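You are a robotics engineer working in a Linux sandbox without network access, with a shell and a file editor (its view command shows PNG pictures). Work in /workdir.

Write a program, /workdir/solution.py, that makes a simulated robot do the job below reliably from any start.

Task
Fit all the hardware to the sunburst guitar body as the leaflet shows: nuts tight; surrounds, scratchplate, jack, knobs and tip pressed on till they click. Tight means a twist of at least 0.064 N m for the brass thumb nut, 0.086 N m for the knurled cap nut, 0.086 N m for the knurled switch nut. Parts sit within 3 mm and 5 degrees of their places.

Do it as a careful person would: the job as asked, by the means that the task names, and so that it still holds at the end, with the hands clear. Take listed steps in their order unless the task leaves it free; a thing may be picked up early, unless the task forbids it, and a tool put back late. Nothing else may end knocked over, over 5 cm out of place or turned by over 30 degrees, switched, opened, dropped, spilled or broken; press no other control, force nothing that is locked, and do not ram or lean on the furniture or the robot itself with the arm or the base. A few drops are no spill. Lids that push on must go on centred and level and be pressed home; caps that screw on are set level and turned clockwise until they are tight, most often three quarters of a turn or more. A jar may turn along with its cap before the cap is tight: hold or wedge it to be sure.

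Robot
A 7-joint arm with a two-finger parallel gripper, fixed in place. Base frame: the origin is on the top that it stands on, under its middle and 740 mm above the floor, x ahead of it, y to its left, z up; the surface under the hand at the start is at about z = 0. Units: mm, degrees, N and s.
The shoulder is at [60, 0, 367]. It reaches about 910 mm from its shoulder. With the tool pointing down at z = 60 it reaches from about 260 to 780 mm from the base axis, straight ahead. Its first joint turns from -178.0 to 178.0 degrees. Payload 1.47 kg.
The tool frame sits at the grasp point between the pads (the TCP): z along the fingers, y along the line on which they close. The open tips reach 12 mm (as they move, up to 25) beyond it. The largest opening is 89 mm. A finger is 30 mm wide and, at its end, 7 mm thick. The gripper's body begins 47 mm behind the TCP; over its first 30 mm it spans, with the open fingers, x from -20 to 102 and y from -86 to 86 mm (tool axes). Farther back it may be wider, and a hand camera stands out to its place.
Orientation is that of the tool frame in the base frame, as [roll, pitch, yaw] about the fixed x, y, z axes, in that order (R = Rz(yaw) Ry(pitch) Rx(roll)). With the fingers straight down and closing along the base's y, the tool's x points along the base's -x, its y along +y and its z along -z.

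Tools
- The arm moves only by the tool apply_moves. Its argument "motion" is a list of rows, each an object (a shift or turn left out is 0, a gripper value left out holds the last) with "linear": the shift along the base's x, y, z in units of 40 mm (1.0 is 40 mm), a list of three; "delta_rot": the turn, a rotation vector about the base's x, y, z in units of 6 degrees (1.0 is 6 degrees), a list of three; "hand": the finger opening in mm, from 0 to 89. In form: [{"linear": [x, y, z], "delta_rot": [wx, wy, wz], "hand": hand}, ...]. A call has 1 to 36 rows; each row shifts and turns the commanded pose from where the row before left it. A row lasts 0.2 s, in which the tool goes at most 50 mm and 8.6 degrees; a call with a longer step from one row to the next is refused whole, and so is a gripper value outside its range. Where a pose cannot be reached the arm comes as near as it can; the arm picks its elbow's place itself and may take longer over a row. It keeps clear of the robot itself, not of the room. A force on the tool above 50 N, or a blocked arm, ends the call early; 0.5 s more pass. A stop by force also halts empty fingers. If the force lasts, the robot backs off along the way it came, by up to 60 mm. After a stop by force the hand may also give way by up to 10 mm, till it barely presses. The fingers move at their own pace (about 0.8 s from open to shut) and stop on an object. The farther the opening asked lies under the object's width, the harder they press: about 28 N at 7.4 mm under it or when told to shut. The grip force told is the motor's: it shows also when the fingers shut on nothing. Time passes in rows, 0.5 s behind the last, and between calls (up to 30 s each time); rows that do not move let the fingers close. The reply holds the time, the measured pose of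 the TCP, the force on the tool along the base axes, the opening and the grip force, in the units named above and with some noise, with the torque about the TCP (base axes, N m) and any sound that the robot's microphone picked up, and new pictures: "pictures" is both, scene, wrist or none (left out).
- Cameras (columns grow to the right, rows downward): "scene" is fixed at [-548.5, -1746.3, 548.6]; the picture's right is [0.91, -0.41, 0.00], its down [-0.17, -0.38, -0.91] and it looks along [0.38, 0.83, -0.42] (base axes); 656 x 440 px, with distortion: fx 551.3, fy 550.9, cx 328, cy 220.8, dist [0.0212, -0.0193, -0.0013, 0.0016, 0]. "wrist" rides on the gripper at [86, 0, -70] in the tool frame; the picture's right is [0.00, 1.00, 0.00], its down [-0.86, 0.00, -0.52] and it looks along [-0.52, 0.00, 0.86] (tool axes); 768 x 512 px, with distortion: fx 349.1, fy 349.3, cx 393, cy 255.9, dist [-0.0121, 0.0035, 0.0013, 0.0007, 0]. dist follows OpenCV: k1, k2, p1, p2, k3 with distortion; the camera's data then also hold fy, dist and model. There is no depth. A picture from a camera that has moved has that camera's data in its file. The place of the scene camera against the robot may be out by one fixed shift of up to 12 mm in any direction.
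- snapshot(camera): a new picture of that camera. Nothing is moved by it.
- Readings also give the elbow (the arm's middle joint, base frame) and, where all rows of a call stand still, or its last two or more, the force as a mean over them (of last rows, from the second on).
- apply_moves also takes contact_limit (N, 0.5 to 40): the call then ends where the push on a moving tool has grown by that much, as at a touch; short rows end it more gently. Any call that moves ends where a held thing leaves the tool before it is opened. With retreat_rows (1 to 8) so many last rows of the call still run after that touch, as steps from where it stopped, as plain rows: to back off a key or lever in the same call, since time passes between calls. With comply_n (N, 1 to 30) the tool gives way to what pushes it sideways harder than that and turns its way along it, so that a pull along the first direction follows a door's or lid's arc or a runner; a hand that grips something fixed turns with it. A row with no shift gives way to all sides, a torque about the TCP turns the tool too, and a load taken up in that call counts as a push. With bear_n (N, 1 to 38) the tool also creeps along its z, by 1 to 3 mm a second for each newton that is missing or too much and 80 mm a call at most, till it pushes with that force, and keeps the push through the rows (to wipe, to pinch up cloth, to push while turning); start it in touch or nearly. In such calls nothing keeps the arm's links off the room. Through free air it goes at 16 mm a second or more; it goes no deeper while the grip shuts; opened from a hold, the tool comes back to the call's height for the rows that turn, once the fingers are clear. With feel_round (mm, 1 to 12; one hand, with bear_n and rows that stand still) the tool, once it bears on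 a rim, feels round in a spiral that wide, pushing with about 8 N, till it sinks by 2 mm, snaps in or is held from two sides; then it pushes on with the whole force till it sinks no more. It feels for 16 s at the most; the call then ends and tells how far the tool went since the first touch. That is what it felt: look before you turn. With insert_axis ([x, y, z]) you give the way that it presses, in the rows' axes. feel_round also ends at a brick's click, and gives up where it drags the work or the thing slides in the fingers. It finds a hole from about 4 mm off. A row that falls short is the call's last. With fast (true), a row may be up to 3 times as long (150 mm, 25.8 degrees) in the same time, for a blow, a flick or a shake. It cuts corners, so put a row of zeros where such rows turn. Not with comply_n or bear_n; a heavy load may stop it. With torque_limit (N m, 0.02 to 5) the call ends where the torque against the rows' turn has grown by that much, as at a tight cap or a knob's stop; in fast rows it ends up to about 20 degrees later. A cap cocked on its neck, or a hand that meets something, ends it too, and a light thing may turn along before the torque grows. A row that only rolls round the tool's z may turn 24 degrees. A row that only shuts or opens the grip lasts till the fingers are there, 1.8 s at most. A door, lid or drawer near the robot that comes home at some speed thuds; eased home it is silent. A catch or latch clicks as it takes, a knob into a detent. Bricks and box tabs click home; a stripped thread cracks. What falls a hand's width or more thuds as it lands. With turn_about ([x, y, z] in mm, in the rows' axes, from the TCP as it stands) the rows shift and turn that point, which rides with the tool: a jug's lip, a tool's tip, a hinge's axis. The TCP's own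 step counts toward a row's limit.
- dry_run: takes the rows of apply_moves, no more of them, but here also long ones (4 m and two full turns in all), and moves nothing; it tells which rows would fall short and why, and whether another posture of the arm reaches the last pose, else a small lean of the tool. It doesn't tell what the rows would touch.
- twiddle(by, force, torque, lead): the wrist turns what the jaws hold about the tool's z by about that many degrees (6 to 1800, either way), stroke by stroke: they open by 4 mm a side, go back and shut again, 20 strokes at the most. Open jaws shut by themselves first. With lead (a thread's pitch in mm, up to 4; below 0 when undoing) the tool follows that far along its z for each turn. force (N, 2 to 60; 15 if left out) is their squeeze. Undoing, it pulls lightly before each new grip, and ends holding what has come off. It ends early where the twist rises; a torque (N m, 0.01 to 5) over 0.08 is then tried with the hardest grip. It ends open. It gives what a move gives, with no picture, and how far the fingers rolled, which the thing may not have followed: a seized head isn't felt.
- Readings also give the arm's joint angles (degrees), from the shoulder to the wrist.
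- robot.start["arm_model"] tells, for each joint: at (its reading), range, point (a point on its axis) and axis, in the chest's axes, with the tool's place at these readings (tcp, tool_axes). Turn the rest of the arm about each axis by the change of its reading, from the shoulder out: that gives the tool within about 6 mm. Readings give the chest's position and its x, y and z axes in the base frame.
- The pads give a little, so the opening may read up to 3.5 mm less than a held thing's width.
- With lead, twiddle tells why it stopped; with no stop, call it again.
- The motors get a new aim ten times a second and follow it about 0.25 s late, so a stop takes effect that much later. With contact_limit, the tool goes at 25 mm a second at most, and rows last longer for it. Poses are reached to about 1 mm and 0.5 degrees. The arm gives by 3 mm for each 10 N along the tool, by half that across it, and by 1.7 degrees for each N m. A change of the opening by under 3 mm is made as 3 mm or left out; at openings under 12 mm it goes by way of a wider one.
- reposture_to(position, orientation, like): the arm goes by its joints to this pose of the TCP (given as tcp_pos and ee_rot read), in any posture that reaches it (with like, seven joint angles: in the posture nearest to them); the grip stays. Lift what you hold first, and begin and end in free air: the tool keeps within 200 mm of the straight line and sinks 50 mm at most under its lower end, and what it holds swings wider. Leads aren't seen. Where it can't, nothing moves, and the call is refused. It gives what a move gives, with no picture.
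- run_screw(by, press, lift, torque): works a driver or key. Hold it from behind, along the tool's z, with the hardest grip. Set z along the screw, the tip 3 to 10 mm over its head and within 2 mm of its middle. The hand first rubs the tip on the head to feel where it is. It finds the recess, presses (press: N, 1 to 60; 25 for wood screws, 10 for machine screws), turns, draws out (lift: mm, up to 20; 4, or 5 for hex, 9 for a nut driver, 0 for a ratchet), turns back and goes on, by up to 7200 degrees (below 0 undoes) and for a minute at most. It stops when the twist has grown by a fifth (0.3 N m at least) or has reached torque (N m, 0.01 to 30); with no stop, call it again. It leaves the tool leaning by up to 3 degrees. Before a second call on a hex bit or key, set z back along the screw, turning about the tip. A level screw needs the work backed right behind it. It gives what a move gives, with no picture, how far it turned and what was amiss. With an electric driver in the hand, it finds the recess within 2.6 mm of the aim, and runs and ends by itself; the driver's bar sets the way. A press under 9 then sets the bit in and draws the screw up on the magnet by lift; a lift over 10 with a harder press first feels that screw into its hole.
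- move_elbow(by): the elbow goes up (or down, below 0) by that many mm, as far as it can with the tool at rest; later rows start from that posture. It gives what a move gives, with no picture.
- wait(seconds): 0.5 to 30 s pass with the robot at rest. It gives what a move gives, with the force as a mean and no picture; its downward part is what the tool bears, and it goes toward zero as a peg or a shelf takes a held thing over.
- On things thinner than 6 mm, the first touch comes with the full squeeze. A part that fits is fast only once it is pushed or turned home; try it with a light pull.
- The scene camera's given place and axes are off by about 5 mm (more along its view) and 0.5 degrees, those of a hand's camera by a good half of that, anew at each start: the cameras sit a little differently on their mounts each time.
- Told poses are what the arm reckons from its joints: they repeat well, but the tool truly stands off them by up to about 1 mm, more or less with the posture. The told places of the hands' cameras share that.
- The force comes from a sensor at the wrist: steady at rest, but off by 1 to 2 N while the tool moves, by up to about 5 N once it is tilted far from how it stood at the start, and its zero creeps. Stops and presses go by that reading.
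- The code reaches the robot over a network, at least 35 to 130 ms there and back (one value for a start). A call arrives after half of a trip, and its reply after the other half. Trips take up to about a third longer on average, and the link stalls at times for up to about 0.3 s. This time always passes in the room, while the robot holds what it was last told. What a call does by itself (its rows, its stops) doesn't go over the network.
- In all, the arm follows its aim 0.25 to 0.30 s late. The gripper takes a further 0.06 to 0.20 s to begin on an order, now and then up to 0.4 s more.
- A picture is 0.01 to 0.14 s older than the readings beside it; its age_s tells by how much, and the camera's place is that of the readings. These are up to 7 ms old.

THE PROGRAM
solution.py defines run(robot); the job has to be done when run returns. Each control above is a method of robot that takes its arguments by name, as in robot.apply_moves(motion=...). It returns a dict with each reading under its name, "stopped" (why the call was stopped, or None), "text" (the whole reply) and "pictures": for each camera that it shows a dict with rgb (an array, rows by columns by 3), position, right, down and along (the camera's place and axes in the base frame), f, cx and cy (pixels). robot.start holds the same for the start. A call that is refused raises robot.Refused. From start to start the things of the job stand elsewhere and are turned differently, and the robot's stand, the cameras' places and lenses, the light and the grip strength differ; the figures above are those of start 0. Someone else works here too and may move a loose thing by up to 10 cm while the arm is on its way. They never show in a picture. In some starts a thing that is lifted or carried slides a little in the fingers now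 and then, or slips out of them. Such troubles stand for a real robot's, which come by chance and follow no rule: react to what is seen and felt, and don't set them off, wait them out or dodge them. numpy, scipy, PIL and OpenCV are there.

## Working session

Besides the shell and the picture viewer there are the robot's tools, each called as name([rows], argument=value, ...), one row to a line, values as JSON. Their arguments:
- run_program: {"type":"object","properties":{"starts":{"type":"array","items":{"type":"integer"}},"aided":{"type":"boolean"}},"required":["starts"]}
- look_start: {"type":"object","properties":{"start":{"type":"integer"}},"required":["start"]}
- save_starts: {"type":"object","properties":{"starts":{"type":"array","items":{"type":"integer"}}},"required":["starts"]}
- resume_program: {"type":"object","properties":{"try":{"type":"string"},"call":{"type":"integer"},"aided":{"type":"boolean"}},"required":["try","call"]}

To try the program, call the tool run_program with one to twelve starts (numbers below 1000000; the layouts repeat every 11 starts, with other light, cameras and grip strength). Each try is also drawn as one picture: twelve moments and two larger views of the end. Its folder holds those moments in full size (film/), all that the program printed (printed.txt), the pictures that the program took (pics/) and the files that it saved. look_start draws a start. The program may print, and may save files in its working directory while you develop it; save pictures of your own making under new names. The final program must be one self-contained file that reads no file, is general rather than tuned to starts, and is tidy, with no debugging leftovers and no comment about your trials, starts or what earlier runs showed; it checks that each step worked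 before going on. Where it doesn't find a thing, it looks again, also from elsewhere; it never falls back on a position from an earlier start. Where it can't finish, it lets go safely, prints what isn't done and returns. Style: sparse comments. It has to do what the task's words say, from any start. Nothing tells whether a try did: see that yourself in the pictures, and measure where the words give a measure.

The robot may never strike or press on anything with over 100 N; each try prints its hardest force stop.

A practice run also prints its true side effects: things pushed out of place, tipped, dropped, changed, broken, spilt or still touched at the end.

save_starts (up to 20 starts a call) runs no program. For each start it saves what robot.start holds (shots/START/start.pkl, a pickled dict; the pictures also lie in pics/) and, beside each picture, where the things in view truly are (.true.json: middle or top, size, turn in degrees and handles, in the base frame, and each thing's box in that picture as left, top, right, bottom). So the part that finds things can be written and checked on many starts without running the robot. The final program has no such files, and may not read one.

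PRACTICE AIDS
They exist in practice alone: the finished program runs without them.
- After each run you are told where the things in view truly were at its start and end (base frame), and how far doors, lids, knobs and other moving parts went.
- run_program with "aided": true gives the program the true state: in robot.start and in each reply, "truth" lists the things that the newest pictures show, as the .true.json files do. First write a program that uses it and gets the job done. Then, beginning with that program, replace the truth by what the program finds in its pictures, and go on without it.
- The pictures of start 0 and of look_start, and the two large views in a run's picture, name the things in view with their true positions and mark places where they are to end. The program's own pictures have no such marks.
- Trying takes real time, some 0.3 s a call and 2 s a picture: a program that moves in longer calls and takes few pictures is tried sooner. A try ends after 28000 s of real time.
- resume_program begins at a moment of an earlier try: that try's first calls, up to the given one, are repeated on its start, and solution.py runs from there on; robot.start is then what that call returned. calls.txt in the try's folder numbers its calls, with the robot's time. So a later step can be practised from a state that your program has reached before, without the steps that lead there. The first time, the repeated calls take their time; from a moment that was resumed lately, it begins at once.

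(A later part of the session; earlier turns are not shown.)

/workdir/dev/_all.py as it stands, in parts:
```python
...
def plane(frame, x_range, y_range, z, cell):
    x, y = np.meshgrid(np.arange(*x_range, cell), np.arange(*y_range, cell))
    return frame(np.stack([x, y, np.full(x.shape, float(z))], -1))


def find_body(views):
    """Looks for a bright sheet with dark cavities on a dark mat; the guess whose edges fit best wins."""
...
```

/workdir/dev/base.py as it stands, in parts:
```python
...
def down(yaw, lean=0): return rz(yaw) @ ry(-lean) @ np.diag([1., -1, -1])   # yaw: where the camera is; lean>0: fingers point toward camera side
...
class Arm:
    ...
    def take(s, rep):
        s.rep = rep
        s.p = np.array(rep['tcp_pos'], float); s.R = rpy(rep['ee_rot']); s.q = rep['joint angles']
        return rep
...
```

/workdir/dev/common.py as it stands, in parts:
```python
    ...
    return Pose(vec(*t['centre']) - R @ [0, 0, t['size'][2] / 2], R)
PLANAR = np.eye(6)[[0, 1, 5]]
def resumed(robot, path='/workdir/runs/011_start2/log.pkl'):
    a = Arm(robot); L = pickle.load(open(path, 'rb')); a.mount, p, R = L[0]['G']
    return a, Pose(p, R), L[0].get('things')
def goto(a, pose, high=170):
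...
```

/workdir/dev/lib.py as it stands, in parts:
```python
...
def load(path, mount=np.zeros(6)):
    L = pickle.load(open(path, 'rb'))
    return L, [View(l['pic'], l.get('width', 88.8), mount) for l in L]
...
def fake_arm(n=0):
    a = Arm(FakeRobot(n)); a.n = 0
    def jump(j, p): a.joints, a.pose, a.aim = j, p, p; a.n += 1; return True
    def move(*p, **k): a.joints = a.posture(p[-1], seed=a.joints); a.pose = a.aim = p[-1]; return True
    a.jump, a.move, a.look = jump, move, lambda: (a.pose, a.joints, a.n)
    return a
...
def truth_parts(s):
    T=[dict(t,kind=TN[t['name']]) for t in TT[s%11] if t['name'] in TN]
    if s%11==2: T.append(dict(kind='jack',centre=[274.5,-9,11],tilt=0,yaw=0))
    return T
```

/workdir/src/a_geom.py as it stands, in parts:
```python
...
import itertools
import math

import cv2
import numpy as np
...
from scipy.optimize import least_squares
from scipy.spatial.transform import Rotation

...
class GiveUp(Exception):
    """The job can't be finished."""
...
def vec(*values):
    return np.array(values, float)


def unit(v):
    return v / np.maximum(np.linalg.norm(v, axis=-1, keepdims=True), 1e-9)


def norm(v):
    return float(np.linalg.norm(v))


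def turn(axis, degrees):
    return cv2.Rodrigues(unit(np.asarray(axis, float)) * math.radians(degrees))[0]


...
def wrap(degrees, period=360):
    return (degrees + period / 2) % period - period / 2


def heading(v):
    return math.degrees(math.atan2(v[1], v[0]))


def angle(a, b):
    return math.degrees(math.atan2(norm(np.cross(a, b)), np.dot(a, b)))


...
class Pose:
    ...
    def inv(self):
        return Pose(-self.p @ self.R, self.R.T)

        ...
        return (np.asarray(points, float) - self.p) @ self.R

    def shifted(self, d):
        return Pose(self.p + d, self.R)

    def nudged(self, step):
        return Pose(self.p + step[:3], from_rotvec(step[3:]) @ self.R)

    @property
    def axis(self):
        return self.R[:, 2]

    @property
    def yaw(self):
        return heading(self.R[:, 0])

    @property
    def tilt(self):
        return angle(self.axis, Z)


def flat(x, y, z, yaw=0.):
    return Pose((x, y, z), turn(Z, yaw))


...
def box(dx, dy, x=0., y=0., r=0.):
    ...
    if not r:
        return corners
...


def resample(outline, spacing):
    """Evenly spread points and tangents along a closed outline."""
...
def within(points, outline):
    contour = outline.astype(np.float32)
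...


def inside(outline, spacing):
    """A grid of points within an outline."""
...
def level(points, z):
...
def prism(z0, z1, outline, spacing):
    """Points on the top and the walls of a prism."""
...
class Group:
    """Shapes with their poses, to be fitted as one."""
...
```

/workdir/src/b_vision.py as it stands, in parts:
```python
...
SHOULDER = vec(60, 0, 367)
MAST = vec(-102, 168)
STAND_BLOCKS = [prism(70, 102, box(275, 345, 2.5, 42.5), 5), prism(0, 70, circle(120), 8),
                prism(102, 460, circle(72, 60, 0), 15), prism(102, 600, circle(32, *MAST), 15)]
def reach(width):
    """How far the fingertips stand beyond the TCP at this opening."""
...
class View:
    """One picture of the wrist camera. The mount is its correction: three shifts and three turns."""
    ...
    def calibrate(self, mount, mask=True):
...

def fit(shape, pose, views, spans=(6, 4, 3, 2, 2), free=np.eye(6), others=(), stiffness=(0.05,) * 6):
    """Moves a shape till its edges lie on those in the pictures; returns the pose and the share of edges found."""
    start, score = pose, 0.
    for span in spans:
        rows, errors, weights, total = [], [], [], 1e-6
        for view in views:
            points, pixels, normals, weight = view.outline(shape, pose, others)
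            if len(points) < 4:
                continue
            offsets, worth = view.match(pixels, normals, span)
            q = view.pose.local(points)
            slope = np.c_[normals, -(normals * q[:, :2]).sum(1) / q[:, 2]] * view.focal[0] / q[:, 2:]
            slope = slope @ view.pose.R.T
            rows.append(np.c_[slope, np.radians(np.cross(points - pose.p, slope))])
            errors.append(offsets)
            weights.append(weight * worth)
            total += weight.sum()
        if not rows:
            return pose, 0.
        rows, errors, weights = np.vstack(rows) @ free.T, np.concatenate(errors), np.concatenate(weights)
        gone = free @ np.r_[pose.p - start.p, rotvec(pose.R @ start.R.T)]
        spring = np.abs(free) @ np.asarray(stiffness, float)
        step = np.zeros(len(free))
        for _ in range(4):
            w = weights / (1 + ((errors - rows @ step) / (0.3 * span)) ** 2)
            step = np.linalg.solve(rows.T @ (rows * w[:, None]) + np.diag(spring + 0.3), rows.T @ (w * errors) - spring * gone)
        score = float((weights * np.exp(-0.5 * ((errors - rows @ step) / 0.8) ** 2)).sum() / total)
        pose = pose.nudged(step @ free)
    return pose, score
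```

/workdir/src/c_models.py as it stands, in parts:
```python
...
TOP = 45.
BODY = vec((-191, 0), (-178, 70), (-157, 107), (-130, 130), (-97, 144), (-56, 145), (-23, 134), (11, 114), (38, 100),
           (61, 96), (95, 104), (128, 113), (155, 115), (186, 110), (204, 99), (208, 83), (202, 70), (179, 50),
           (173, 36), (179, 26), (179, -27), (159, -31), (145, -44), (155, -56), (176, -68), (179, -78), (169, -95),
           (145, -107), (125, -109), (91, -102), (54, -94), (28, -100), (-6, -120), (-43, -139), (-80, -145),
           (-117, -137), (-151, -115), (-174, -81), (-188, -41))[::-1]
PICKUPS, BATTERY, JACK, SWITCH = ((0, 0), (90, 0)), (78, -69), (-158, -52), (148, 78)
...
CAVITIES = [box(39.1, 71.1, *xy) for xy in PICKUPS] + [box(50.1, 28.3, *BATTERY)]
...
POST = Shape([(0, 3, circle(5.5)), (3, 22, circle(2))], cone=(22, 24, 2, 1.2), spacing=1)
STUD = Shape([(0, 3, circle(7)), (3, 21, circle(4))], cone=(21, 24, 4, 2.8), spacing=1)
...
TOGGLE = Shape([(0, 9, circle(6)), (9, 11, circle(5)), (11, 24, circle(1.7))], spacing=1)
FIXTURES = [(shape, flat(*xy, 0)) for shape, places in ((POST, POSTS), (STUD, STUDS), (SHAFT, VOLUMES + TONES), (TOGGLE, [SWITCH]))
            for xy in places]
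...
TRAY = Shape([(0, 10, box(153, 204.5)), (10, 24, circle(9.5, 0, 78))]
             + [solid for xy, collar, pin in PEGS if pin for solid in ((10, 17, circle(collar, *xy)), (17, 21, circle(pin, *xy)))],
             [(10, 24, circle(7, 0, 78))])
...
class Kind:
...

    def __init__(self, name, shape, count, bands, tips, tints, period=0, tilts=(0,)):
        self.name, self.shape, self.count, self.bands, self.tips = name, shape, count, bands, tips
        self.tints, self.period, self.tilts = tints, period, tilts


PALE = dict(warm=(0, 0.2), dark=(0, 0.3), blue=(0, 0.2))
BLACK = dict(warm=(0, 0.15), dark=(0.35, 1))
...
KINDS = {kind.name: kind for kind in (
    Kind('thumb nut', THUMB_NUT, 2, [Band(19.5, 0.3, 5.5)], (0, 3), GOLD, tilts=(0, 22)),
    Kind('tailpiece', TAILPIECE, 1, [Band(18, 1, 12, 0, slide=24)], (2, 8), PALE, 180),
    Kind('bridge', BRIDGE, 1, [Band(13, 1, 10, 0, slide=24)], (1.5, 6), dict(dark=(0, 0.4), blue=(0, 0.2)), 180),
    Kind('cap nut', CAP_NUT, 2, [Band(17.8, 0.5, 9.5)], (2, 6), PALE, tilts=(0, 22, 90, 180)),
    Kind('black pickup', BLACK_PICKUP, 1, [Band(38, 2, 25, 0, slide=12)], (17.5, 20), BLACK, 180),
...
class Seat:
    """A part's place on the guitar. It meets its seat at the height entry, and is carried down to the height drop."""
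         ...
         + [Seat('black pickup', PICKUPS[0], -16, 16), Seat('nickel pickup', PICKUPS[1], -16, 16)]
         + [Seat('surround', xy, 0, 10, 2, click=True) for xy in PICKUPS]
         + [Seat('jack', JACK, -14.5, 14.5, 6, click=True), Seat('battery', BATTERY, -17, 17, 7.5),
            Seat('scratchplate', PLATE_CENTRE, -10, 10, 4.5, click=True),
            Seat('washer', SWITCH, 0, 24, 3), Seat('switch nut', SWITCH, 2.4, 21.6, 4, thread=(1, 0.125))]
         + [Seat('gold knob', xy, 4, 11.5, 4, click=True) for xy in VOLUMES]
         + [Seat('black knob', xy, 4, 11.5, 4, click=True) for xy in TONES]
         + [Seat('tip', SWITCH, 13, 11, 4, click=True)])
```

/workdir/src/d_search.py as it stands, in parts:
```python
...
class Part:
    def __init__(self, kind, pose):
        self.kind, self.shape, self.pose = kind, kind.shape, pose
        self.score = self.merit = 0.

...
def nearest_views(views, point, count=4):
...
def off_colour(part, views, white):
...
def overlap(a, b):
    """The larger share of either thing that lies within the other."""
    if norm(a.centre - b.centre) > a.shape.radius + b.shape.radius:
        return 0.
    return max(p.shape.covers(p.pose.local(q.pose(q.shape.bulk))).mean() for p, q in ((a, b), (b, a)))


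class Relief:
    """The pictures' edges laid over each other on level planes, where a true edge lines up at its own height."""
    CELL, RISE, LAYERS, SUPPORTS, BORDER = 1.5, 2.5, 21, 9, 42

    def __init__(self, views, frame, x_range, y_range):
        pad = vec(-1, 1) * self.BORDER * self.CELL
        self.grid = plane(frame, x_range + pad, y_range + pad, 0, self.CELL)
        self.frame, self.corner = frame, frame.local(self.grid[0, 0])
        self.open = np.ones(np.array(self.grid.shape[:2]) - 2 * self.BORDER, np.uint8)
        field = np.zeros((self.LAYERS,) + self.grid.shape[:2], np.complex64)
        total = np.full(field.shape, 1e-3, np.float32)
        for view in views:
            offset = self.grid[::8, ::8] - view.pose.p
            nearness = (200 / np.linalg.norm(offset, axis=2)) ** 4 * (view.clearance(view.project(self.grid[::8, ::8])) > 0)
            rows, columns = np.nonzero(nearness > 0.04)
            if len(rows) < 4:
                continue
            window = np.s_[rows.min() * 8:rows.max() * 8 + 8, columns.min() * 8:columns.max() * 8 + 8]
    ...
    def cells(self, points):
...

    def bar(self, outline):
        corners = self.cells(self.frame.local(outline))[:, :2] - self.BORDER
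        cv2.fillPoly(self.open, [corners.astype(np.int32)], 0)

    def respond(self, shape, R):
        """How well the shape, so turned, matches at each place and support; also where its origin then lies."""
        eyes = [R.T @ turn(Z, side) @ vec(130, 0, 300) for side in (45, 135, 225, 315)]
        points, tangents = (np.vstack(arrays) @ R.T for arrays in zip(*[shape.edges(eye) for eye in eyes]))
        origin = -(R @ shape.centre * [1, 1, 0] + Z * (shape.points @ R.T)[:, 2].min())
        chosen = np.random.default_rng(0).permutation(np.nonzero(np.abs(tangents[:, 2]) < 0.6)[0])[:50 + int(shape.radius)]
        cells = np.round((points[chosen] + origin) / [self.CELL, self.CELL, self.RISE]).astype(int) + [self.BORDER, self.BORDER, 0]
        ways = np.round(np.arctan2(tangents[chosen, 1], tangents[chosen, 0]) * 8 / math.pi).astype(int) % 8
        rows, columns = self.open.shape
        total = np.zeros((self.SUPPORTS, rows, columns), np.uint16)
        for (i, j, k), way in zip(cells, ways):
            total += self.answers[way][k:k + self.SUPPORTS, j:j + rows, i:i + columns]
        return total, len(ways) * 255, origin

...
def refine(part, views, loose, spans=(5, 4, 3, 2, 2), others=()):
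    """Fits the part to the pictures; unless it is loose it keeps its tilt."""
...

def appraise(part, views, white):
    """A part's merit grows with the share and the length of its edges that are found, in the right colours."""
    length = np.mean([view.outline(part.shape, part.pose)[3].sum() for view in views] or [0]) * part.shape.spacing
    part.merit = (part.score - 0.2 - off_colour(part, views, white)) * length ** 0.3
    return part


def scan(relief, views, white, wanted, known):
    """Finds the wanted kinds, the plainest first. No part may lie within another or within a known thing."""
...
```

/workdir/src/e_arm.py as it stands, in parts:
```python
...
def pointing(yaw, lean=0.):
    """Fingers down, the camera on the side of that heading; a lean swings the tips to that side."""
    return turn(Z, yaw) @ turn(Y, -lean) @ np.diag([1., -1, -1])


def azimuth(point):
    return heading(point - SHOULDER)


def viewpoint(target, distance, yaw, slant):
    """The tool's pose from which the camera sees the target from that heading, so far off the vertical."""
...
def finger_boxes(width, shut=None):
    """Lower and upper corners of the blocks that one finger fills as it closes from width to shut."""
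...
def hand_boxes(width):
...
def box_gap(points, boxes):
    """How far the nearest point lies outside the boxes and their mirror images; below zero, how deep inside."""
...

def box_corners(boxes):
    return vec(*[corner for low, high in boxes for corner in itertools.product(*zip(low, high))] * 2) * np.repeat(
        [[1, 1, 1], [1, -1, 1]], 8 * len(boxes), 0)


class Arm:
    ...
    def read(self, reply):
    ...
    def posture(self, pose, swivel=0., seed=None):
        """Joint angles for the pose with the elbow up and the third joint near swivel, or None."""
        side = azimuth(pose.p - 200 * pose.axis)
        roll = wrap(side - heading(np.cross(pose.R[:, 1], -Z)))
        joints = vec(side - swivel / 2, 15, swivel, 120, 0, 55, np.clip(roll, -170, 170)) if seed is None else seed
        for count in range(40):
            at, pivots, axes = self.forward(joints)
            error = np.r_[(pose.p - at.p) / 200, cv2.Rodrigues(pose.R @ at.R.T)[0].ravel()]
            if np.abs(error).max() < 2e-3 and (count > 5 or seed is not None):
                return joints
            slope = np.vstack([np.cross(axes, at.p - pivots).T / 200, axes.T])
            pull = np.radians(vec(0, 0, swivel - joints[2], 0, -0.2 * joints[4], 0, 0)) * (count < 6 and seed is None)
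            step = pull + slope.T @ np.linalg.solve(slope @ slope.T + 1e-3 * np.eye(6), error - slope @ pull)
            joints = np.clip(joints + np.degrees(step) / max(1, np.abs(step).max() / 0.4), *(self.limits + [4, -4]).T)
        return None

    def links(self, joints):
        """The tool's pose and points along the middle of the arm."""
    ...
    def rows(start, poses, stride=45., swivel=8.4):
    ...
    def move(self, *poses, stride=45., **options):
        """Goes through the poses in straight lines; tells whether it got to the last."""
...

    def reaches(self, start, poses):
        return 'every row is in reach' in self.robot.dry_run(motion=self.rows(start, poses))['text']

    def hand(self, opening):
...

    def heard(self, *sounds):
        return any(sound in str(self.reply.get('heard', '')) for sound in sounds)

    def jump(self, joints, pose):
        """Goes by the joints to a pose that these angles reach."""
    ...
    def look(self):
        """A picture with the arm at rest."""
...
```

```bash
cd /workdir; python3 - <<'E'
s=open('/workdir/src/c_models.py').read()
s=s.replace("count, bands, tips, tints","count, band, tips, tints").replace("self.bands, self.tips = name, shape, count, bands, tips","self.band, self.tips = name, shape, count, band, tips")
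import re
s=re.sub(r'\[(Band\([^\]]*\))\]',r'\1',s)
s=s.replace("""        self.tints, self.period, self.tilts = tints, period, tilts
""","""        self.tints, self.period, self.tilts = tints, period, tilts
        foot = shape.points[shape.points[:, 2] == 0]
        self.topple = math.degrees(math.atan2(np.abs(foot[:, :2]).max(0).min(), shape.bulk[:, 2].mean()))
""")
s=s.replace("Seat('surround', xy, 0, 10, 2, click=True)","Seat('surround', xy, 0, 10, click=True)").replace("xy, 4, 11.5, 4, click","xy, 4, 11.5, click").replace("SWITCH, 13, 11, 4, click","SWITCH, 13, 11, click")
s=s.replace("Seat('washer', SWITCH, 0, 24, 3), Seat('switch nut', SWITCH, 2.4, 21.6, 4,","Seat('washer', SWITCH, 0, 11, 3), Seat('switch nut', SWITCH, 2.4, 8.6, 4,")
open('/workdir/src/c_models.py','w').write(s)

s=open('/workdir/src/e_arm.py').read()
s=s.replace('''    def reaches(self, start, poses):
        return 'every row is in reach' in self.robot.dry_run(motion=self.rows(start, poses))['text']
''','''    def reaches(self, *poses):
        return 'every row is in reach' in self.robot.dry_run(motion=self.rows(self.pose, poses))['text']
''')
s=s.replace('''    def heard(self, *sounds):
        return any(sound in str(self.reply.get('heard', '')) for sound in sounds)
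''','''    def clicked(self):
        return bool(re.search('heard:.*(snap|click)', self.reply['text']))

    def touch(self, goal, force=4., stride=3.):
        """Goes slowly to the goal, or till it meets something."""
        return self.move(goal, stride=stride, contact_limit=force)

    def feel(self):
        """Feels round under the tool for a way further down."""
        self.read(self.robot.apply_moves(motion=[{}] * 3, bear_n=8, feel_round=4))

    def twist(self, degrees, pitch, torque):
        """Turns a nut clockwise; tells whether it came tight."""
        return 'twist' in (self.read(self.robot.twiddle(by=degrees, force=15, lead=pitch, torque=torque))['stopped'] or '')
''')
s=s.replace('''def box_corners(boxes):
    return vec(*[corner for low, high in boxes for corner in itertools.product(*zip(low, high))] * 2) * np.repeat(
        [[1, 1, 1], [1, -1, 1]], 8 * len(boxes), 0)
''','''def box_corners(boxes):
    corners = boxes[:, list(itertools.product((0, 1), repeat=3)), [0, 1, 2]].reshape(-1, 3)
    return np.vstack([corners, corners * [1, -1, 1]])
''')
s=s.replace("    return turn(Z, yaw) @ turn(Y, -lean) @ np.diag([1., -1, -1])\n","    return turn(Z, yaw) @ turn(Y, -lean) @ np.diag([1., -1, -1])\n\n\ndef facing(R):\n    \"\"\"The heading and the lean that pointing would need to turn the tool so.\"\"\"\n    return heading(np.cross(Z, R[:, 1])), math.degrees(math.atan2(R[2, 0], -R[2, 2]))\n")
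s=s.replace("roll = wrap(side - heading(np.cross(pose.R[:, 1], -Z)))","roll = wrap(side - facing(pose.R)[0])")
open('/workdir/src/e_arm.py','w').write(s)
s=open('/workdir/src/a_geom.py').read()
s=s.replace("import math\n","import math\nimport re\n")
open('/workdir/src/a_geom.py','w').write(s)

s=open('/workdir/src/d_search.py').read()
s=s.replace('''    CELL, RISE, LAYERS, SUPPORTS, BORDER = 1.5, 2.5, 21, 9, 42

    def __init__(self, views, frame, x_range, y_range):
''','''    CELL, RISE, BORDER = 1.5, 2.5, 42

    def __init__(self, views, frame, x_range, y_range, supports=9):
        self.supports, layers = supports, supports + 12
''').replace("self.LAYERS","layers").replace("self.SUPPORTS","self.supports")
s=s.replace('''    @property
    def skin(self):
        return self.pose(self.shape.skin)
''','''    @property
    def skin(self):
        return self.pose(self.shape.skin)

    @property
    def foot(self):
        return self.pose(self.shape.points)[:, 2].min()
''')
s=s.replace('''def appraise(''','''def polish(part, views):
    """Tries a round part at other tilts as well; it counts as level unless a tilt fits clearly better."""
    if part.kind.period:
        return refine(part, views, False)
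    side, tilt = heading(part.pose.axis), part.pose.tilt
    starts = [(side, tilt, True), (0, 0 if tilt < 90 else 180, False)]
    if 50 < tilt < 130:
        starts += [(side + end, slope, True) for end in (0, 180) for slope in (75, 90, 105)]
    elif tilt < 90:
        starts += [(side, slope, True) for side in range(0, 360, 60) for slope in (14, 27)]
    guesses = []
    for side, tilt, loose in starts:
        R = turn(Z, side) @ turn(Y, tilt)
        guess = refine(Part(part.kind, Pose(part.centre - R @ part.shape.centre, R)), views, loose, (7, 5, 4, 3, 2, 2))
        guesses.append((guess.score * (1 if loose and 7 < guess.pose.tilt < 173 else 0 if loose else 1.1), guess))
    best = max(guesses, key=lambda guess: guess[0])[1]
    best.pose.R = turn(Z, heading(best.pose.axis)) @ turn(Y, best.pose.tilt)
    return best


def appraise(''')
open('/workdir/src/d_search.py','w').write(s)
E
cat > src/f_bench.py <<'E'


# ---------------------------------------------------------------- the bench
# Its frame is that of the guitar as first found, lowered to the bench top.

def easel(x0, x1):
    x, t = np.meshgrid(np.linspace(x0, x1, 45), np.linspace(0, 1, 35))
    face = np.stack([x, 161 + 193 * t, 268 * t], -1)
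    return np.vstack([face.reshape(-1, 3)] + [face[::2, i] * [1, 1, k] for i in (0, -1) for k in (0.1, 0.3, 0.5, 0.7, 0.85)])


def hollowed(skin):
    for outline in CAVITIES:
        skin = np.vstack([skin[~within(skin, outline)], prism(0, -16, outline, 3), level(resample(outline, 2)[0], -8)])
    return skin


STAND = np.vstack(STAND_BLOCKS)
WALL = 356.
MAT, LEAFLET, CARTONS = box(412, 312, 14, -1), box(424, 200, 7, 261), box(240, 125, 562, 298)
PLUGS, LEADS = [box(150, 34, 604, v) for v in (-159, 3)], box(200, 196, 585, -78)
FURNITURE = np.vstack([easel(-205, 219), easel(690, 1100), prism(0, 45, CARTONS, 8), prism(0, 60, box(300, 330, 875, -10), 15)]
                      + [prism(0, 22, outline, 5) for outline in PLUGS])
MAT_SKIN, BODY_SKIN = prism(0, 3, MAT, 3), hollowed(prism(3 - TOP, 0, BODY, 3))
TRAY_PLACE = flat(369.4, -48.5, 0)


class Bench:
    """What is known to be where, and how the arm gets about among it."""

    def __init__(self, arm):
        self.arm, self.fixed = arm, STAND
        self.frame = self.body = self.tray = self.held = None
        self.loose, self.fitted = [], []

    def settle(self, body):
        self.body, self.frame = body, flat(*body.p[:2], 0, body.yaw)
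        self.fixed = np.vstack([STAND, self.frame(FURNITURE)])

    def mounted(self):
        """What stands on the guitar, in its frame."""
        return FIXTURES + [(seat.kind.shape, seat.place) for seat in self.fitted]

    def things(self, without=None):
        return [thing for thing in self.loose + [self.tray] if thing and thing is not without]

    def cloud(self, point, radius, without=None, body=None):
        """Points on everything near that point."""
        body = body or self.body
        cloud = np.vstack([self.fixed, self.frame(MAT_SKIN), body(BODY_SKIN)] + [thing.skin for thing in self.things(without)]
                          + [body(pose(shape.skin)) for shape, pose in self.mounted()])
        return cloud[np.linalg.norm((cloud - point)[:, :2], axis=1) < radius]

    def bulk(self):
        """Points on the big things, the guitar counted with its hardware."""
        if self.body is None:
            return self.fixed
        return np.vstack([self.fixed, self.body(BODY_SKIN[::7] + [0, 0, 30])])

    def hand_gap(self, pose, width, cloud, floor=30.):
        boxes = np.vstack([hand_boxes(width), finger_boxes(width)])
        if self.held:
            skin = self.held.skin * [1, 0, 1] + np.abs(self.held.skin) * [0, 1, 0]
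            boxes = np.vstack([boxes, [[skin.min(0), skin.max(0)]]])
        near = cloud[np.linalg.norm(cloud - pose([0, 0, -110]), axis=1) < 230]
        corners = pose(box_corners(boxes))
        wall = 99 if self.frame is None else WALL - self.frame.local(corners)[:, 1].max()
        return min(box_gap(pose.local(near), boxes), corners[:, 2].min() - floor, wall)

    def arm_gap(self, links):
        gap = np.linalg.norm(links[:, :2] - MAST, axis=1).min() - 95
        gap = min(gap, np.linalg.norm(links[-4:] - SHOULDER, axis=1).min() - 120, links[4:, 2].min() - 100)
        if self.frame is not None:
            u, v, z = self.frame.local(links).T
            gap = min(gap, WALL - 60 - v.max(), np.maximum(z - 268, 0.58 * z - 0.81 * (v - 161)).min() - 60)
        return gap

    def stance(self, *poses):
        """Joint angles for the first pose, from which the arm stays clear on its way through the others."""
        best, most = None, -12.
        for swivel in (0, 20, -20, 40, -40, 60, -60, 80):
            first = joints = self.arm.posture(poses[0], swivel)
            gap = 99
            for pose in poses:
                joints = None if joints is None else self.arm.posture(pose, seed=joints)
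                gap = -99 if joints is None else min(gap, self.arm_gap(self.arm.links(joints)[1]))
            if gap > most + 5:
                best, most = first, gap
            if most > 10 or (gap == -99 and abs(swivel) > 20 and azimuth(poses[0].p) < 100):
                break
        return best

    def clear_swing(self, start, end, cloud):
        """Whether the arm keeps off everything while its joints run evenly from start to end."""
        stages = [self.arm.links(joints) for joints in np.linspace(start, end, 3 + int(np.abs(end - start).max() / 6))]
        a, b = stages[0][0].p, stages[-1][0].p
        gaps = vec(*[(self.hand_gap(pose, self.arm.width, cloud), self.arm_gap(links)) for pose, links in stages])
        off_line = max(norm(np.cross(pose.p - a, unit(b - a + 1e-3))) for pose, _ in stages)
        sag = min(a[2], b[2]) - min(pose.p[2] for pose, _ in stages)
        return off_line < 170 and sag < 25 and (gaps > np.minimum((25, 0), np.minimum(gaps[0], gaps[-1]) - 4)).all()

    def travel(self, goal, joints=None):
        """Goes through free air to the goal, by way of higher poses where that is needed."""
        arm, cloud = self.arm, self.bulk()
        joints = self.stance(goal) if joints is None else joints
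        if joints is None:
            return False
        here, there = azimuth(arm.pose.p), azimuth(goal.p)

        def hub(share, z):
            side = np.clip(here + (there - here) * share, -110, 95)
            pose = flat(*SHOULDER[:2], 0, side) @ Pose((390, 0, z), pointing(0))
            return arm.posture(pose), pose

        def raised(pose, joints, rise):
            pose = pose.shifted(Z * rise)
            return arm.posture(pose, seed=joints), pose

        ways = [[], [hub(0.5, 200)], [hub(0.5, 320)], [hub(0.25, 320), hub(0.75, 320)], [hub(share, 380) for share in (0, 0.5, 1)]]
        for rise in (0, 70, 160):
            for way in ways:
                stops = [raised(arm.pose, arm.joints, rise)] * (rise > 0) + way + [raised(goal, joints, rise)] * (rise > 0)
                chain = [arm.joints] + [stop[0] for stop in stops] + [joints]
                if all(q is not None for q in chain) and all(self.clear_swing(a, b, cloud) for a, b in zip(chain, chain[1:])):
                    if all(arm.jump(*stop) for stop in stops + [(joints, goal)]):
                        return True
                    if arm.reply['stopped']:
                        return False
        return False

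    def in_sight(self, eye, target):
        cloud, way = self.fixed, unit(eye - target)
        along = (cloud - target) @ way
        between = (along > 15) & (along < norm(eye - target))
        return not (np.linalg.norm(cloud[between] - target - along[between, None] * way, axis=1) < 14).any()

    def look_at(self, target, distance, wishes, unlike=()):
        """A picture of the target from the first of the wished (roll, slant) pairs that the arm can take."""
        cloud = self.bulk()
        for roll, slant in wishes:
            pose = viewpoint(target, distance, azimuth(target) + roll, slant)
            eye = pose(View.NOMINAL.p)
            if (all(angle(eye - target, view.pose.p - target) > 22 for view in unlike)
                    and self.hand_gap(pose, self.arm.width, cloud) > 20 and self.in_sight(eye, target) and self.travel(pose)):
                return self.arm.look()
        return None

    def look_round(self, target, distance, rolls, slant=30):
        """Pictures of the target from several sides, as near to these as the arm can get."""
        views = []
        for roll in rolls:
            wishes = sorted(itertools.product(range(-165, 166, 15), range(10, 61, 10)),
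                            key=lambda wish: abs(wrap(wish[0] - roll)) + 2 * abs(wish[1] - slant))
            view = self.look_at(target, distance, wishes, views) or self.look_at(target, distance + 90, wishes, views)
            views += [view] * bool(view)
        return views
E
cat > src/g_scout.py <<'E'


# ---------------------------------------------------------------- looking for things

class Scout(Bench):
    white = None

    def find_guitar(self):
        arm, views, body = self.arm, [], None
        arm.rise(430 - arm.pose.p[2])
        for sides in ((10, 60), (35, -30, 100), (-80, 130)):
            for side in sides:
                if self.travel(viewpoint(SHOULDER * [1, 1, 0] + turn(Z, side) @ X * 440, 560, side, 0)):
                    views.append(arm.look())
            body = find_body(views)
            if body:
                break
        if not body:
            raise GiveUp('the guitar body is not to be seen')
        self.settle(body)
        views = [self.look_at(body([30, 0, 0]), distance, [(roll * k, slant + more) for k in (1, 0.7) for more in (0, -10, 10)])
                 for distance, roll, slant in ((290, -100, 31), (230, -50, 20), (300, 0, 40), (330, 0, 8), (230, 50, 20), (290, 100, 31))]
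        arm.mount, body, _ = calibrate([view for view in views if view], body, arm.mount)
        self.settle(body)

    def survey(self, offset=0.):
        """Pictures of the whole bench top, as far as the arm reaches."""
        spots = plane(self.frame, (-370 + offset, 560), (-340 + offset, 300), 0, 150).reshape(-1, 3)
        local = self.frame.local(spots)
        radius = np.linalg.norm((spots - SHOULDER)[:, :2], axis=1)
        spots = spots[((np.abs(local[:, 0]) > 190) | (local[:, 1] < -170)) & (radius > 110) & (radius < 800)]
        spots = [spot for spot in spots if abs(azimuth(spot)) < 145]
        wishes = [(roll, slant) for slant in (15, 25, 5, 35, -8, 45, -20) for roll in (0, 30, -30, 60, -60)]
        spots = sorted(spots, key=azimuth, reverse=azimuth(self.arm.pose.p) > azimuth(self.frame.p))
        views = [self.look_at(spot, 270, wishes) for spot in spots]
        return [view for view in views if view]

    def missing(self):
        present = [thing.kind for thing in self.loose + self.fitted]
        return [kind for kind in KINDS.values() for _ in range(kind.count - present.count(kind))]

    def search(self, views, wanted, point=None, half=0.):
        """Scans the pictures for parts on the bench and on the guitar: all over, or round a point."""
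        u, v, _ = (0, 0, 0) if point is None else self.frame.local(point)
        window = (vec(-470, 580), vec(-400, 340)) if point is None else (u + vec(-half, half), v + vec(-half, half))
        relief = Relief(views, self.frame, *window)
        for outline in (self.body(level(BODY, 0)), self.frame(level(LEAFLET, 0)), self.frame(level(CARTONS, 0))):
            relief.bar(outline)
        found = scan(relief, views, self.white, wanted, self.things())
        if point is not None and within(self.body.local([point]), BODY * (1 + half / 100))[0]:
            relief = Relief(views, self.frame.shifted(Z * (TOP - 17.5)), *window, supports=17)
            relief.bar(self.body(level(BODY, 0)), outside=True)
            known = [Part(None, self.body @ pose, shape) for shape, pose in self.mounted()]
            found += scan(relief, views, self.white, wanted, self.things() + known)
        found.sort(key=lambda part: -part.merit)
        return [part for n, part in enumerate(found) if [p.kind for p in found[:n]].count(part.kind) < wanted.count(part.kind)]

    def take_stock(self, offset=0.):
        self.arm.hand(89)
        views = self.survey(offset)
        if self.white is None:
            self.white = np.median(np.vstack([view.rgb[::8, ::8].reshape(-1, 3) for view in views]), 0) + 5
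        middle = (self.frame @ TRAY_PLACE).p
        views += self.look_round(middle, 220, (-70, 70), 25)
        pose, score = fit(TRAY, self.frame @ TRAY_PLACE, nearest_views(views, middle, 8), (10, 6, 4, 3, 2), np.eye(6)[[0, 1, 2, 5]])
        self.tray = Part(None, flat(*pose.p[:2], 0, pose.yaw), TRAY) if score > 0.2 else None
        self.loose = []
        self.loose = self.search(views, self.missing())

    def ground(self, part):
        """Sets the part down on the face that it is seen to rest on."""
        faces = [0, 3, TOP, TOP - 16] + [10, 17] * bool(self.tray)
        faces += [other.foot + other.shape.high[2] for other in self.loose
                  if other.kind.period and norm(other.centre - part.centre) < other.shape.radius]
        if not within(self.frame.local([part.centre]), MAT)[0]:
            faces.remove(3)
        step = min((face - part.foot for face in faces), key=lambda step: abs(step + 0.5))
        part.pose = part.pose.shifted(Z * (step if abs(step + 0.5) < 2.6 else -0.5))

    def inspect(self, part):
        """Looks at a part closely and puts the result in its stead; gives None if it isn't there."""
        self.arm.hand(89)
        views = self.look_round(part.centre, 165, (-60, 0, 60))
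        self.loose.remove(part)
        found = self.search(views, [part.kind], part.centre, 24)
        if not found:
            return None
        part = polish(found[0], views)
        if 50 < part.pose.tilt < 130:
            end = heading(part.pose.axis) - azimuth(part.centre)
            views += self.look_round(part.centre, 165, (end, end + 180), 50)
            part = polish(part, views)
        if part.score - off_colour(part, views, self.white) < 0.26:
            return None
        for other in self.loose:
            near = nearest_views(views, other.centre)
            if len(near) > 1 and norm(other.centre - part.centre) < 45 + other.shape.radius:
                better = polish(Part(other.kind, other.pose), near)
                other.pose = better.pose if better.score > 0.3 else other.pose
        self.ground(part)
        self.loose.append(part)
        return part

    def look_about(self, point, half):
        """Adds the missing parts that lie round that point."""
        self.arm.hand(89)
        self.loose += self.search(self.look_round(point, 130 + half, (-90, -30, 30, 90), 25), self.missing(), point, half)

    def locate(self, kind, hint=None):
        """A part of that kind, freshly seen from close by."""
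        for attempt in range(9):
            known = sorted((part for part in self.loose if part.kind is kind), key=lambda part: -part.merit)
            if known:
                hint = known[0].centre
                part = self.inspect(known[0])
                if part:
                    return part
            if hint is not None and attempt % 3 < 2:
                self.look_about(hint, 130)
                hint = None
            else:
                self.take_stock(25. * (attempt % 4))
                if kind in self.missing():
                    self.look_about(self.body.p, 200)
        raise GiveUp(f'the {kind.name} is not to be seen')

    def landmarks(self, near, reach=125.):
        """What can be seen on the guitar round that point of its frame."""
        shown = [(shape, pose) for shape, pose in FIXTURES if not any(
            norm((pose.p - seat.place.p)[:2]) < seat.kind.shape.radius and shape not in (POST, STUD, TOGGLE) for seat in self.fitted)]
        shown += [(seat.kind.shape, seat.place) for seat in self.fitted]
        return Group([(shape, pose) for shape, pose in shown if norm((pose.p - near)[:2]) < reach])

    def spot_guitar(self):
        self.arm.hand(89)
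        views = self.look_round(self.body([-20, 0, 0]), 260, (-50, 50), 25)
        marks = self.landmarks(np.zeros(3), 250)
        starts = [self.body.nudged(vec(*self.body.R @ (du, dv, 0), 0, 0, spin))
                  for du, dv, spin in itertools.product((0, -8, 8), (0, -8, 8), (0, -4, 4))]
        body, score = max((fit(marks, start, views, (8, 5, 3, 2), PLANAR) for start in starts), key=lambda found: found[1])
        if score < 0.25:
            raise GiveUp('the guitar body is no longer where it was')
        self.body = body
E
python3 - <<'E'
s=open('/workdir/src/d_search.py').read()
s=s.replace('''    def __init__(self, kind, pose):
        self.kind, self.shape, self.pose = kind, kind.shape, pose
''','''    def __init__(self, kind, pose, shape=None):
        self.kind, self.shape, self.pose = kind, shape or kind.shape, pose
''')
s=s.replace('''    def bar(self, outline):
        corners = self.cells(self.frame.local(outline))[:, :2] - self.BORDER
        cv2.fillPoly(self.open, [corners.astype(np.int32)], 0)
''','''    def bar(self, outline, outside=False):
        corners = self.cells(self.frame.local(outline))[:, :2] - self.BORDER
        self.open &= cv2.fillPoly(np.zeros_like(self.open), [corners.astype(np.int32)], 1) == outside
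''')
s=s.replace("    if norm(a.centre - b.centre) > a.shape.radius + b.shape.radius:","    if norm(a.centre - b.centre) > a.shape.radius + b.shape.radius or not len(b.shape.bulk):")
open('/workdir/src/d_search.py','w').write(s)
s=open('/workdir/src/b_vision.py').read()
s=s.replace("def fit(shape, pose, views, spans=(6, 4, 3, 2, 2), free=np.eye(6)","PLANAR = np.eye(6)[[0, 1, 5]]\n\n\ndef fit(shape, pose, views, spans=(6, 4, 3, 2, 2), free=np.eye(6)")
open('/workdir/src/b_vision.py','w').write(s)
E
cat > src/h_grips.py <<'E'


# ---------------------------------------------------------------- choosing grips

LEANS = (-34, 70)


class Grip:
    """The tool's pose in a part's frame. Where the part is to be laid down anew, lean tells how to hold the tool then."""

    def __init__(self, tool, opening, bite, cost, lean=0.):
        self.tool, self.opening, self.bite, self.cost, self.lean = tool, opening, bite, cost, lean


def finger_room(tool, boxes, cloud):
    """The fingers' gap to anything, and their gap to what stands beside them."""
    points = tool.local(cloud)
    points = points[(np.abs(points - [0, 0, 5]) < [30, boxes[:, 1, 1].max() + 12, 40]).all(1)]
    return min(box_gap(points, boxes), tool(box_corners(boxes))[:, 2].min()), box_gap(points - 5 * tool.R[2], boxes)


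def laying(part, pitch, lean):
    """The tool's lean for laying a part down that is gripped at this pitch, and a cost; upright is best."""
    aims = [(pitch, part.kind.topple / 2, 0)]
    if part.pose.tilt > 135:
        aims += [(wrap(pitch + quarter), 12, 12) for quarter in (90, -90)]
    for aim, slack, cost in aims:
        best = np.clip(aim, *LEANS)
        if abs(aim - best) <= slack:
            return best, cost + 4 * abs(aim - best) / slack + abs(best) / 30
    return lean, 25


def grips(part, cloud, plain):
    """For each turn of the tool, the best grip with room for the fingers. Plain grips are square to the part."""
    kind, band, found = part.kind, part.kind.band, []
    middle, tip = band.line.mean(0), reach(band.width)
    cloud = cloud[np.linalg.norm(cloud - part.centre, axis=1) < part.shape.radius + 60]
    depths = middle[2] - np.arange(kind.tips[0], kind.tips[1] + 0.1, 0.75) if plain else np.arange(-4, 11, 1.25)
    for side, pitch in itertools.product(band.sides, [0] if plain else range(-180, 180, 10)):
        R = pointing(side, pitch)
        yaw, lean = facing(part.pose.R @ R)
        slope = abs((part.pose.R @ R)[2, 1])
        if not LEANS[0] <= lean <= LEANS[1] or slope > 0.26:
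            continue
        lean_after, base = laying(part, pitch, lean)
        base += abs(wrap(yaw - azimuth(part.centre))) / 70 + abs(lean) / 30 + 12 * slope
        options = []
        for slide, offset, depth in itertools.product(band.slides, [0] if plain else (0, -4, 4, -8, 8, -12, 12), depths):
            shift = turn(Z, side) @ X * slide
            tool = Pose(middle + shift + R @ (-offset, 0, depth - tip), R)
            line = tool.local(band.line + shift)
            bites = (tip - line[:, 2])[(np.abs(line[:, 0]) < 13.5) & (line[:, 2] < tip - 0.2)]
            length = len(bites) * norm(band.line[1] - band.line[0])
            if length < 1 or bites.max() < min(2.5, 0.6 * norm(band.line[-1] - band.line[0])):
                continue
            cost = base - 0.7 * min(length, 7) - min(bites.max(), 5) + 0.08 * abs(slide) + 0.15 * abs(offset)
            if not plain:
                laid = Pose(R=pointing(0, lean_after))
                fall = (laid @ tool.inv())(part.shape.points)[:, 2].min() - laid(box_corners(finger_boxes(band.width)))[:, 2].min()
                if fall > (1.5 if kind.topple < 40 else 7):
                    continue
                cost += 0.6 * max(fall + 1, 0)
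            options.append((cost, tool, bites.max()))
        best = None
        for cost, tool, bite in sorted(options, key=lambda option: option[0]):
            if best and cost > best.cost:
                break
            for margin, extra in ((4.5, 0), (2.5, 3)):
                opening = band.width + 2 * margin
                gap, beside = finger_room(part.pose @ tool, finger_boxes(opening, band.width), cloud)
                total = cost + extra + 1.5 * max(4 - beside, 0)
                if gap > 0.55 and beside > 1.2 and (not best or total < best.cost):
                    best = Grip(tool, opening, bite, total, lean_after)
                if gap <= 0 and margin == 4.5 and beside > 4:
                    break
        found += [best] * bool(best)
    return sorted(found, key=lambda grip: grip.cost)


class Planner(Scout):
    def way_down(self, tool, opening, margin=5., detours=False):
        """Poses from free air to the tool's pose, and joint angles to begin with; None if there is no such way."""
        cloud = self.cloud(tool.p, 330)
        cloud = cloud[cloud[:, 2] > tool.p[2] + 8]
        if self.hand_gap(tool, opening, cloud, -10) < margin:
            return None
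        bulk = self.bulk()
        asides = [turn(Z, side) @ X * far for far in (25, 50) for side in range(0, 360, 45)] if detours else []
        for aside in [np.zeros(3)] + asides:
            low = tool.shifted(Z * 20)
            rises = (rise for rise in range(55, 200, 15) if self.hand_gap(tool.shifted(aside + Z * rise), opening, bulk) > 24)
            way = [tool.shifted(aside + Z * next(rises, 90))] + [low.shifted(aside), low] * bool(aside.any()) + [tool]
            stages = [a.shifted((b.p - a.p) * share) for a, b in zip(way, way[1:]) for share in np.linspace(0, 1, 7)]
            if all(self.hand_gap(stage, opening, self.fixed, -10) > margin for stage in stages):
                joints = self.stance(*way)
                return None if joints is None else (way, joints)
        return None

    def ways_to(self, seat, grip, opening, body=None):
        """Yields the part's pose and the way to it, for each turn at which a part so gripped can be brought to its seat."""
        body, kind = body or self.body, seat.kind
        place = body @ seat.place
        near, options = self.cloud(place.p, 120, body=body), []
        boxes = finger_boxes(opening, kind.band.width)
        for spin in range(0, 360, kind.period or 15):
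            goal = Pose(place.p, place.R @ turn(Z, spin))
            tool = goal.shifted(Z * seat.drop) @ grip
            sweep = [Pose(tool.p, turn(Z, a) @ tool.R) for a in ((-100, -50, 0, 50, 100) if seat.thread else (0,))]
            beside = min(finger_room(pose, boxes, near)[1] for pose in sweep)
            if beside > 1.5:
                roll = abs(wrap(facing(tool.R)[0] - azimuth(place.p)))
                options.append((roll / 50 + max(5 - beside, 0), goal, tool, sweep))
        held, self.held = self.held, Part(kind, grip.inv())
        try:
            for _, goal, tool, sweep in sorted(options, key=lambda option: option[0]):
                way = self.way_down(tool, opening)
                if way and all(self.hand_gap(pose, opening, self.fixed, 0) > 5 and self.stance(pose) is not None for pose in sweep):
                    return goal, *way
            return None
        finally:
            self.held = held

    def plan_pick(self, part, seat=None):
        """A grip and the way to it: a plain one that suits the seat or, with no seat, one for laying the part anew."""
        if seat and part.pose.tilt > 1:
            return None
        suits = {}
        for grip in grips(part, self.cloud(part.centre, 150, part), bool(seat)):
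            others, self.loose = self.loose, [other for other in self.loose if other is not part]
            way = self.way_down(part.pose @ grip.tool, grip.opening, detours=True)
            self.loose = others
            if way and (not seat or not part.kind.period or self.ways_to(seat, grip.tool, grip.opening)):
                yield grip, *way

    def clear_spots(self, part):
        """Free places on the bench that the arm reaches with ease, the nearest first."""
        spots = plane(self.frame, (-410, 520), (-370, 300), 0, 20).reshape(-1, 3)
        radius = np.linalg.norm((spots - SHOULDER)[:, :2], axis=1)
        spots = spots[(radius > 270) & (radius < 600) & [abs(azimuth(spot)) < 112 for spot in spots]]
        cloud = np.vstack([self.cloud(SHOULDER, 800, part), self.frame(level(inside(LEADS, 8), 0))])
        room = cKDTree(cloud[:, :2]).query(spots[:, :2])[0] - part.shape.radius
        cost = np.linalg.norm(spots - part.centre, axis=1) + 12 * np.maximum(55 - room, 0)
        return [spots[n] for n in np.argsort(cost) if room[n] > 28]

    def plan_laying(self, part, grip):
        """The tool's pose and the way to it for laying the part down on a free place."""
        held, self.held = self.held, Part(part.kind, grip.tool.inv())
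        try:
            for spot in self.clear_spots(part)[:60:4]:
                for roll in (90, -90, 45, -45, 0, 135, -135):
                    tool = Pose(R=pointing(azimuth(spot) + roll, grip.lean))
                    laid = Part(part.kind, tool @ self.held.pose)
                    lowest = min(laid.foot, tool(box_corners(finger_boxes(part.kind.band.width)))[:, 2].min())
                    tool = tool.shifted(spot - laid.centre * [1, 1, 0] - Z * lowest)
                    if self.hand_gap(tool.shifted(Z * 3), grip.opening + 10, self.cloud(spot, 330, part), -10) > 8:
                        way = self.way_down(tool, grip.opening + 10, 8)
                        if way:
                            return way
            return None
        finally:
            self.held = held
E
sed -i 's/^from scipy.spatial.transform import Rotation/from scipy.spatial import cKDTree\nfrom scipy.spatial.transform import Rotation/' src/a_geom.py
cat >> dev/lib.py <<'E'
def fake_bench(s, cls=None):
    V,G=survey(s); a=fake_arm(s); b=(cls or Planner)(a); b.settle(G)
    F,tp,tR,white=pickle.load(open(f'/workdir/dev/found{s}.pkl','rb')); b.white=white; b.tray=Part(None,flat(*tp[:2],0,Pose(tp,tR).yaw),TRAY)
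    b.loose=[Part(KINDS[n],Pose(p,R)) for n,p,R,m in F]
    for p in b.loose:
        if not p.kind.period:
            t=p.pose.tilt; t=0 if t<7 else 180 if t>173 else t; p.pose.R=turn(Z,heading(p.pose.axis))@turn(Y,t)
        b.ground(p)
    return b
E
cat > /tmp/a.py <<'E'
exec(open('/workdir/dev/lib.py').read())
import sys
cv2.setNumThreads(1)
for s in map(int,sys.argv[1:]):
    t0=time.time()
    V,G=survey(s); V=V[6:]; a=fake_arm(s); b=Planner(a); b.settle(G); b.survey=lambda o:list(V); b.look_round=lambda *a:[]; a.hand=lambda w:0
    b.take_stock(); A=[polish(p,nearest_views(V,p.centre,5)) for p in b.loose]; T=truth_parts(s); o=[]
    pickle.dump(([(p.kind.name,p.pose.p,p.pose.R,p.merit) for p in A],b.tray.pose.p,b.tray.pose.R,b.white),open(f'/workdir/dev/found{s}.pkl','wb'))
    for p in A:
        t=min([t for t in T if t['kind']==p.kind.name],key=lambda t:norm(vec(*t['centre'])-p.centre)); d=norm(vec(*t['centre'])-p.centre)
        if d>4.5 or abs(t['tilt']-p.pose.tilt)>7 or p.score<0.35: o.append(f"{p.kind.name} d{d:.1f} t{p.pose.tilt:.0f}/{t['tilt']} f{p.score:.2f}")
    print(s,len(A),f'{time.time()-t0:.0f}s',' | '.join(o))
E
export OMP_NUM_THREADS=1 OPENBLAS_NUM_THREADS=1; python3 /tmp/a.py 0 1 2 3 4 & python3 /tmp/a.py 5 6 7 8 9 10; wait
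```

```text
0 20 46s 
1 20 53s black pickup d1.1 t0/0 f0.34 | washer d1.1 t0/14 f0.38 | switch nut d2.6 t19/0 f0.40 | jack d1.6 t0/0 f0.34 | cap nut d1.8 t0/0 f0.35 | cap nut d124.4 t0/28 f0.29
2 20 56s cap nut d823.4 t84/0 f0.55 | battery d3.5 t0/0 f0.34 | nickel pickup d1.2 t0/0 f0.34 | black knob d1.2 t12/0 f0.37 | gold knob d1.1 t8/0 f0.38 | jack d2.2 t0/0 f0.32
3 20 40s 
4 20 43s jack d1.4 t0/0 f0.33
5 20 50s black knob d1.6 t17/90 f0.35
6 20 46s tip d1.6 t99/90 f0.42 | black knob d2.5 t30/74 f0.36
7 20 43s 
8 20 43s bridge d6.4 t0/0 f0.54 | cap nut d126.2 t93/0 f0.44
9 20 44s 
10 20 41s 
```

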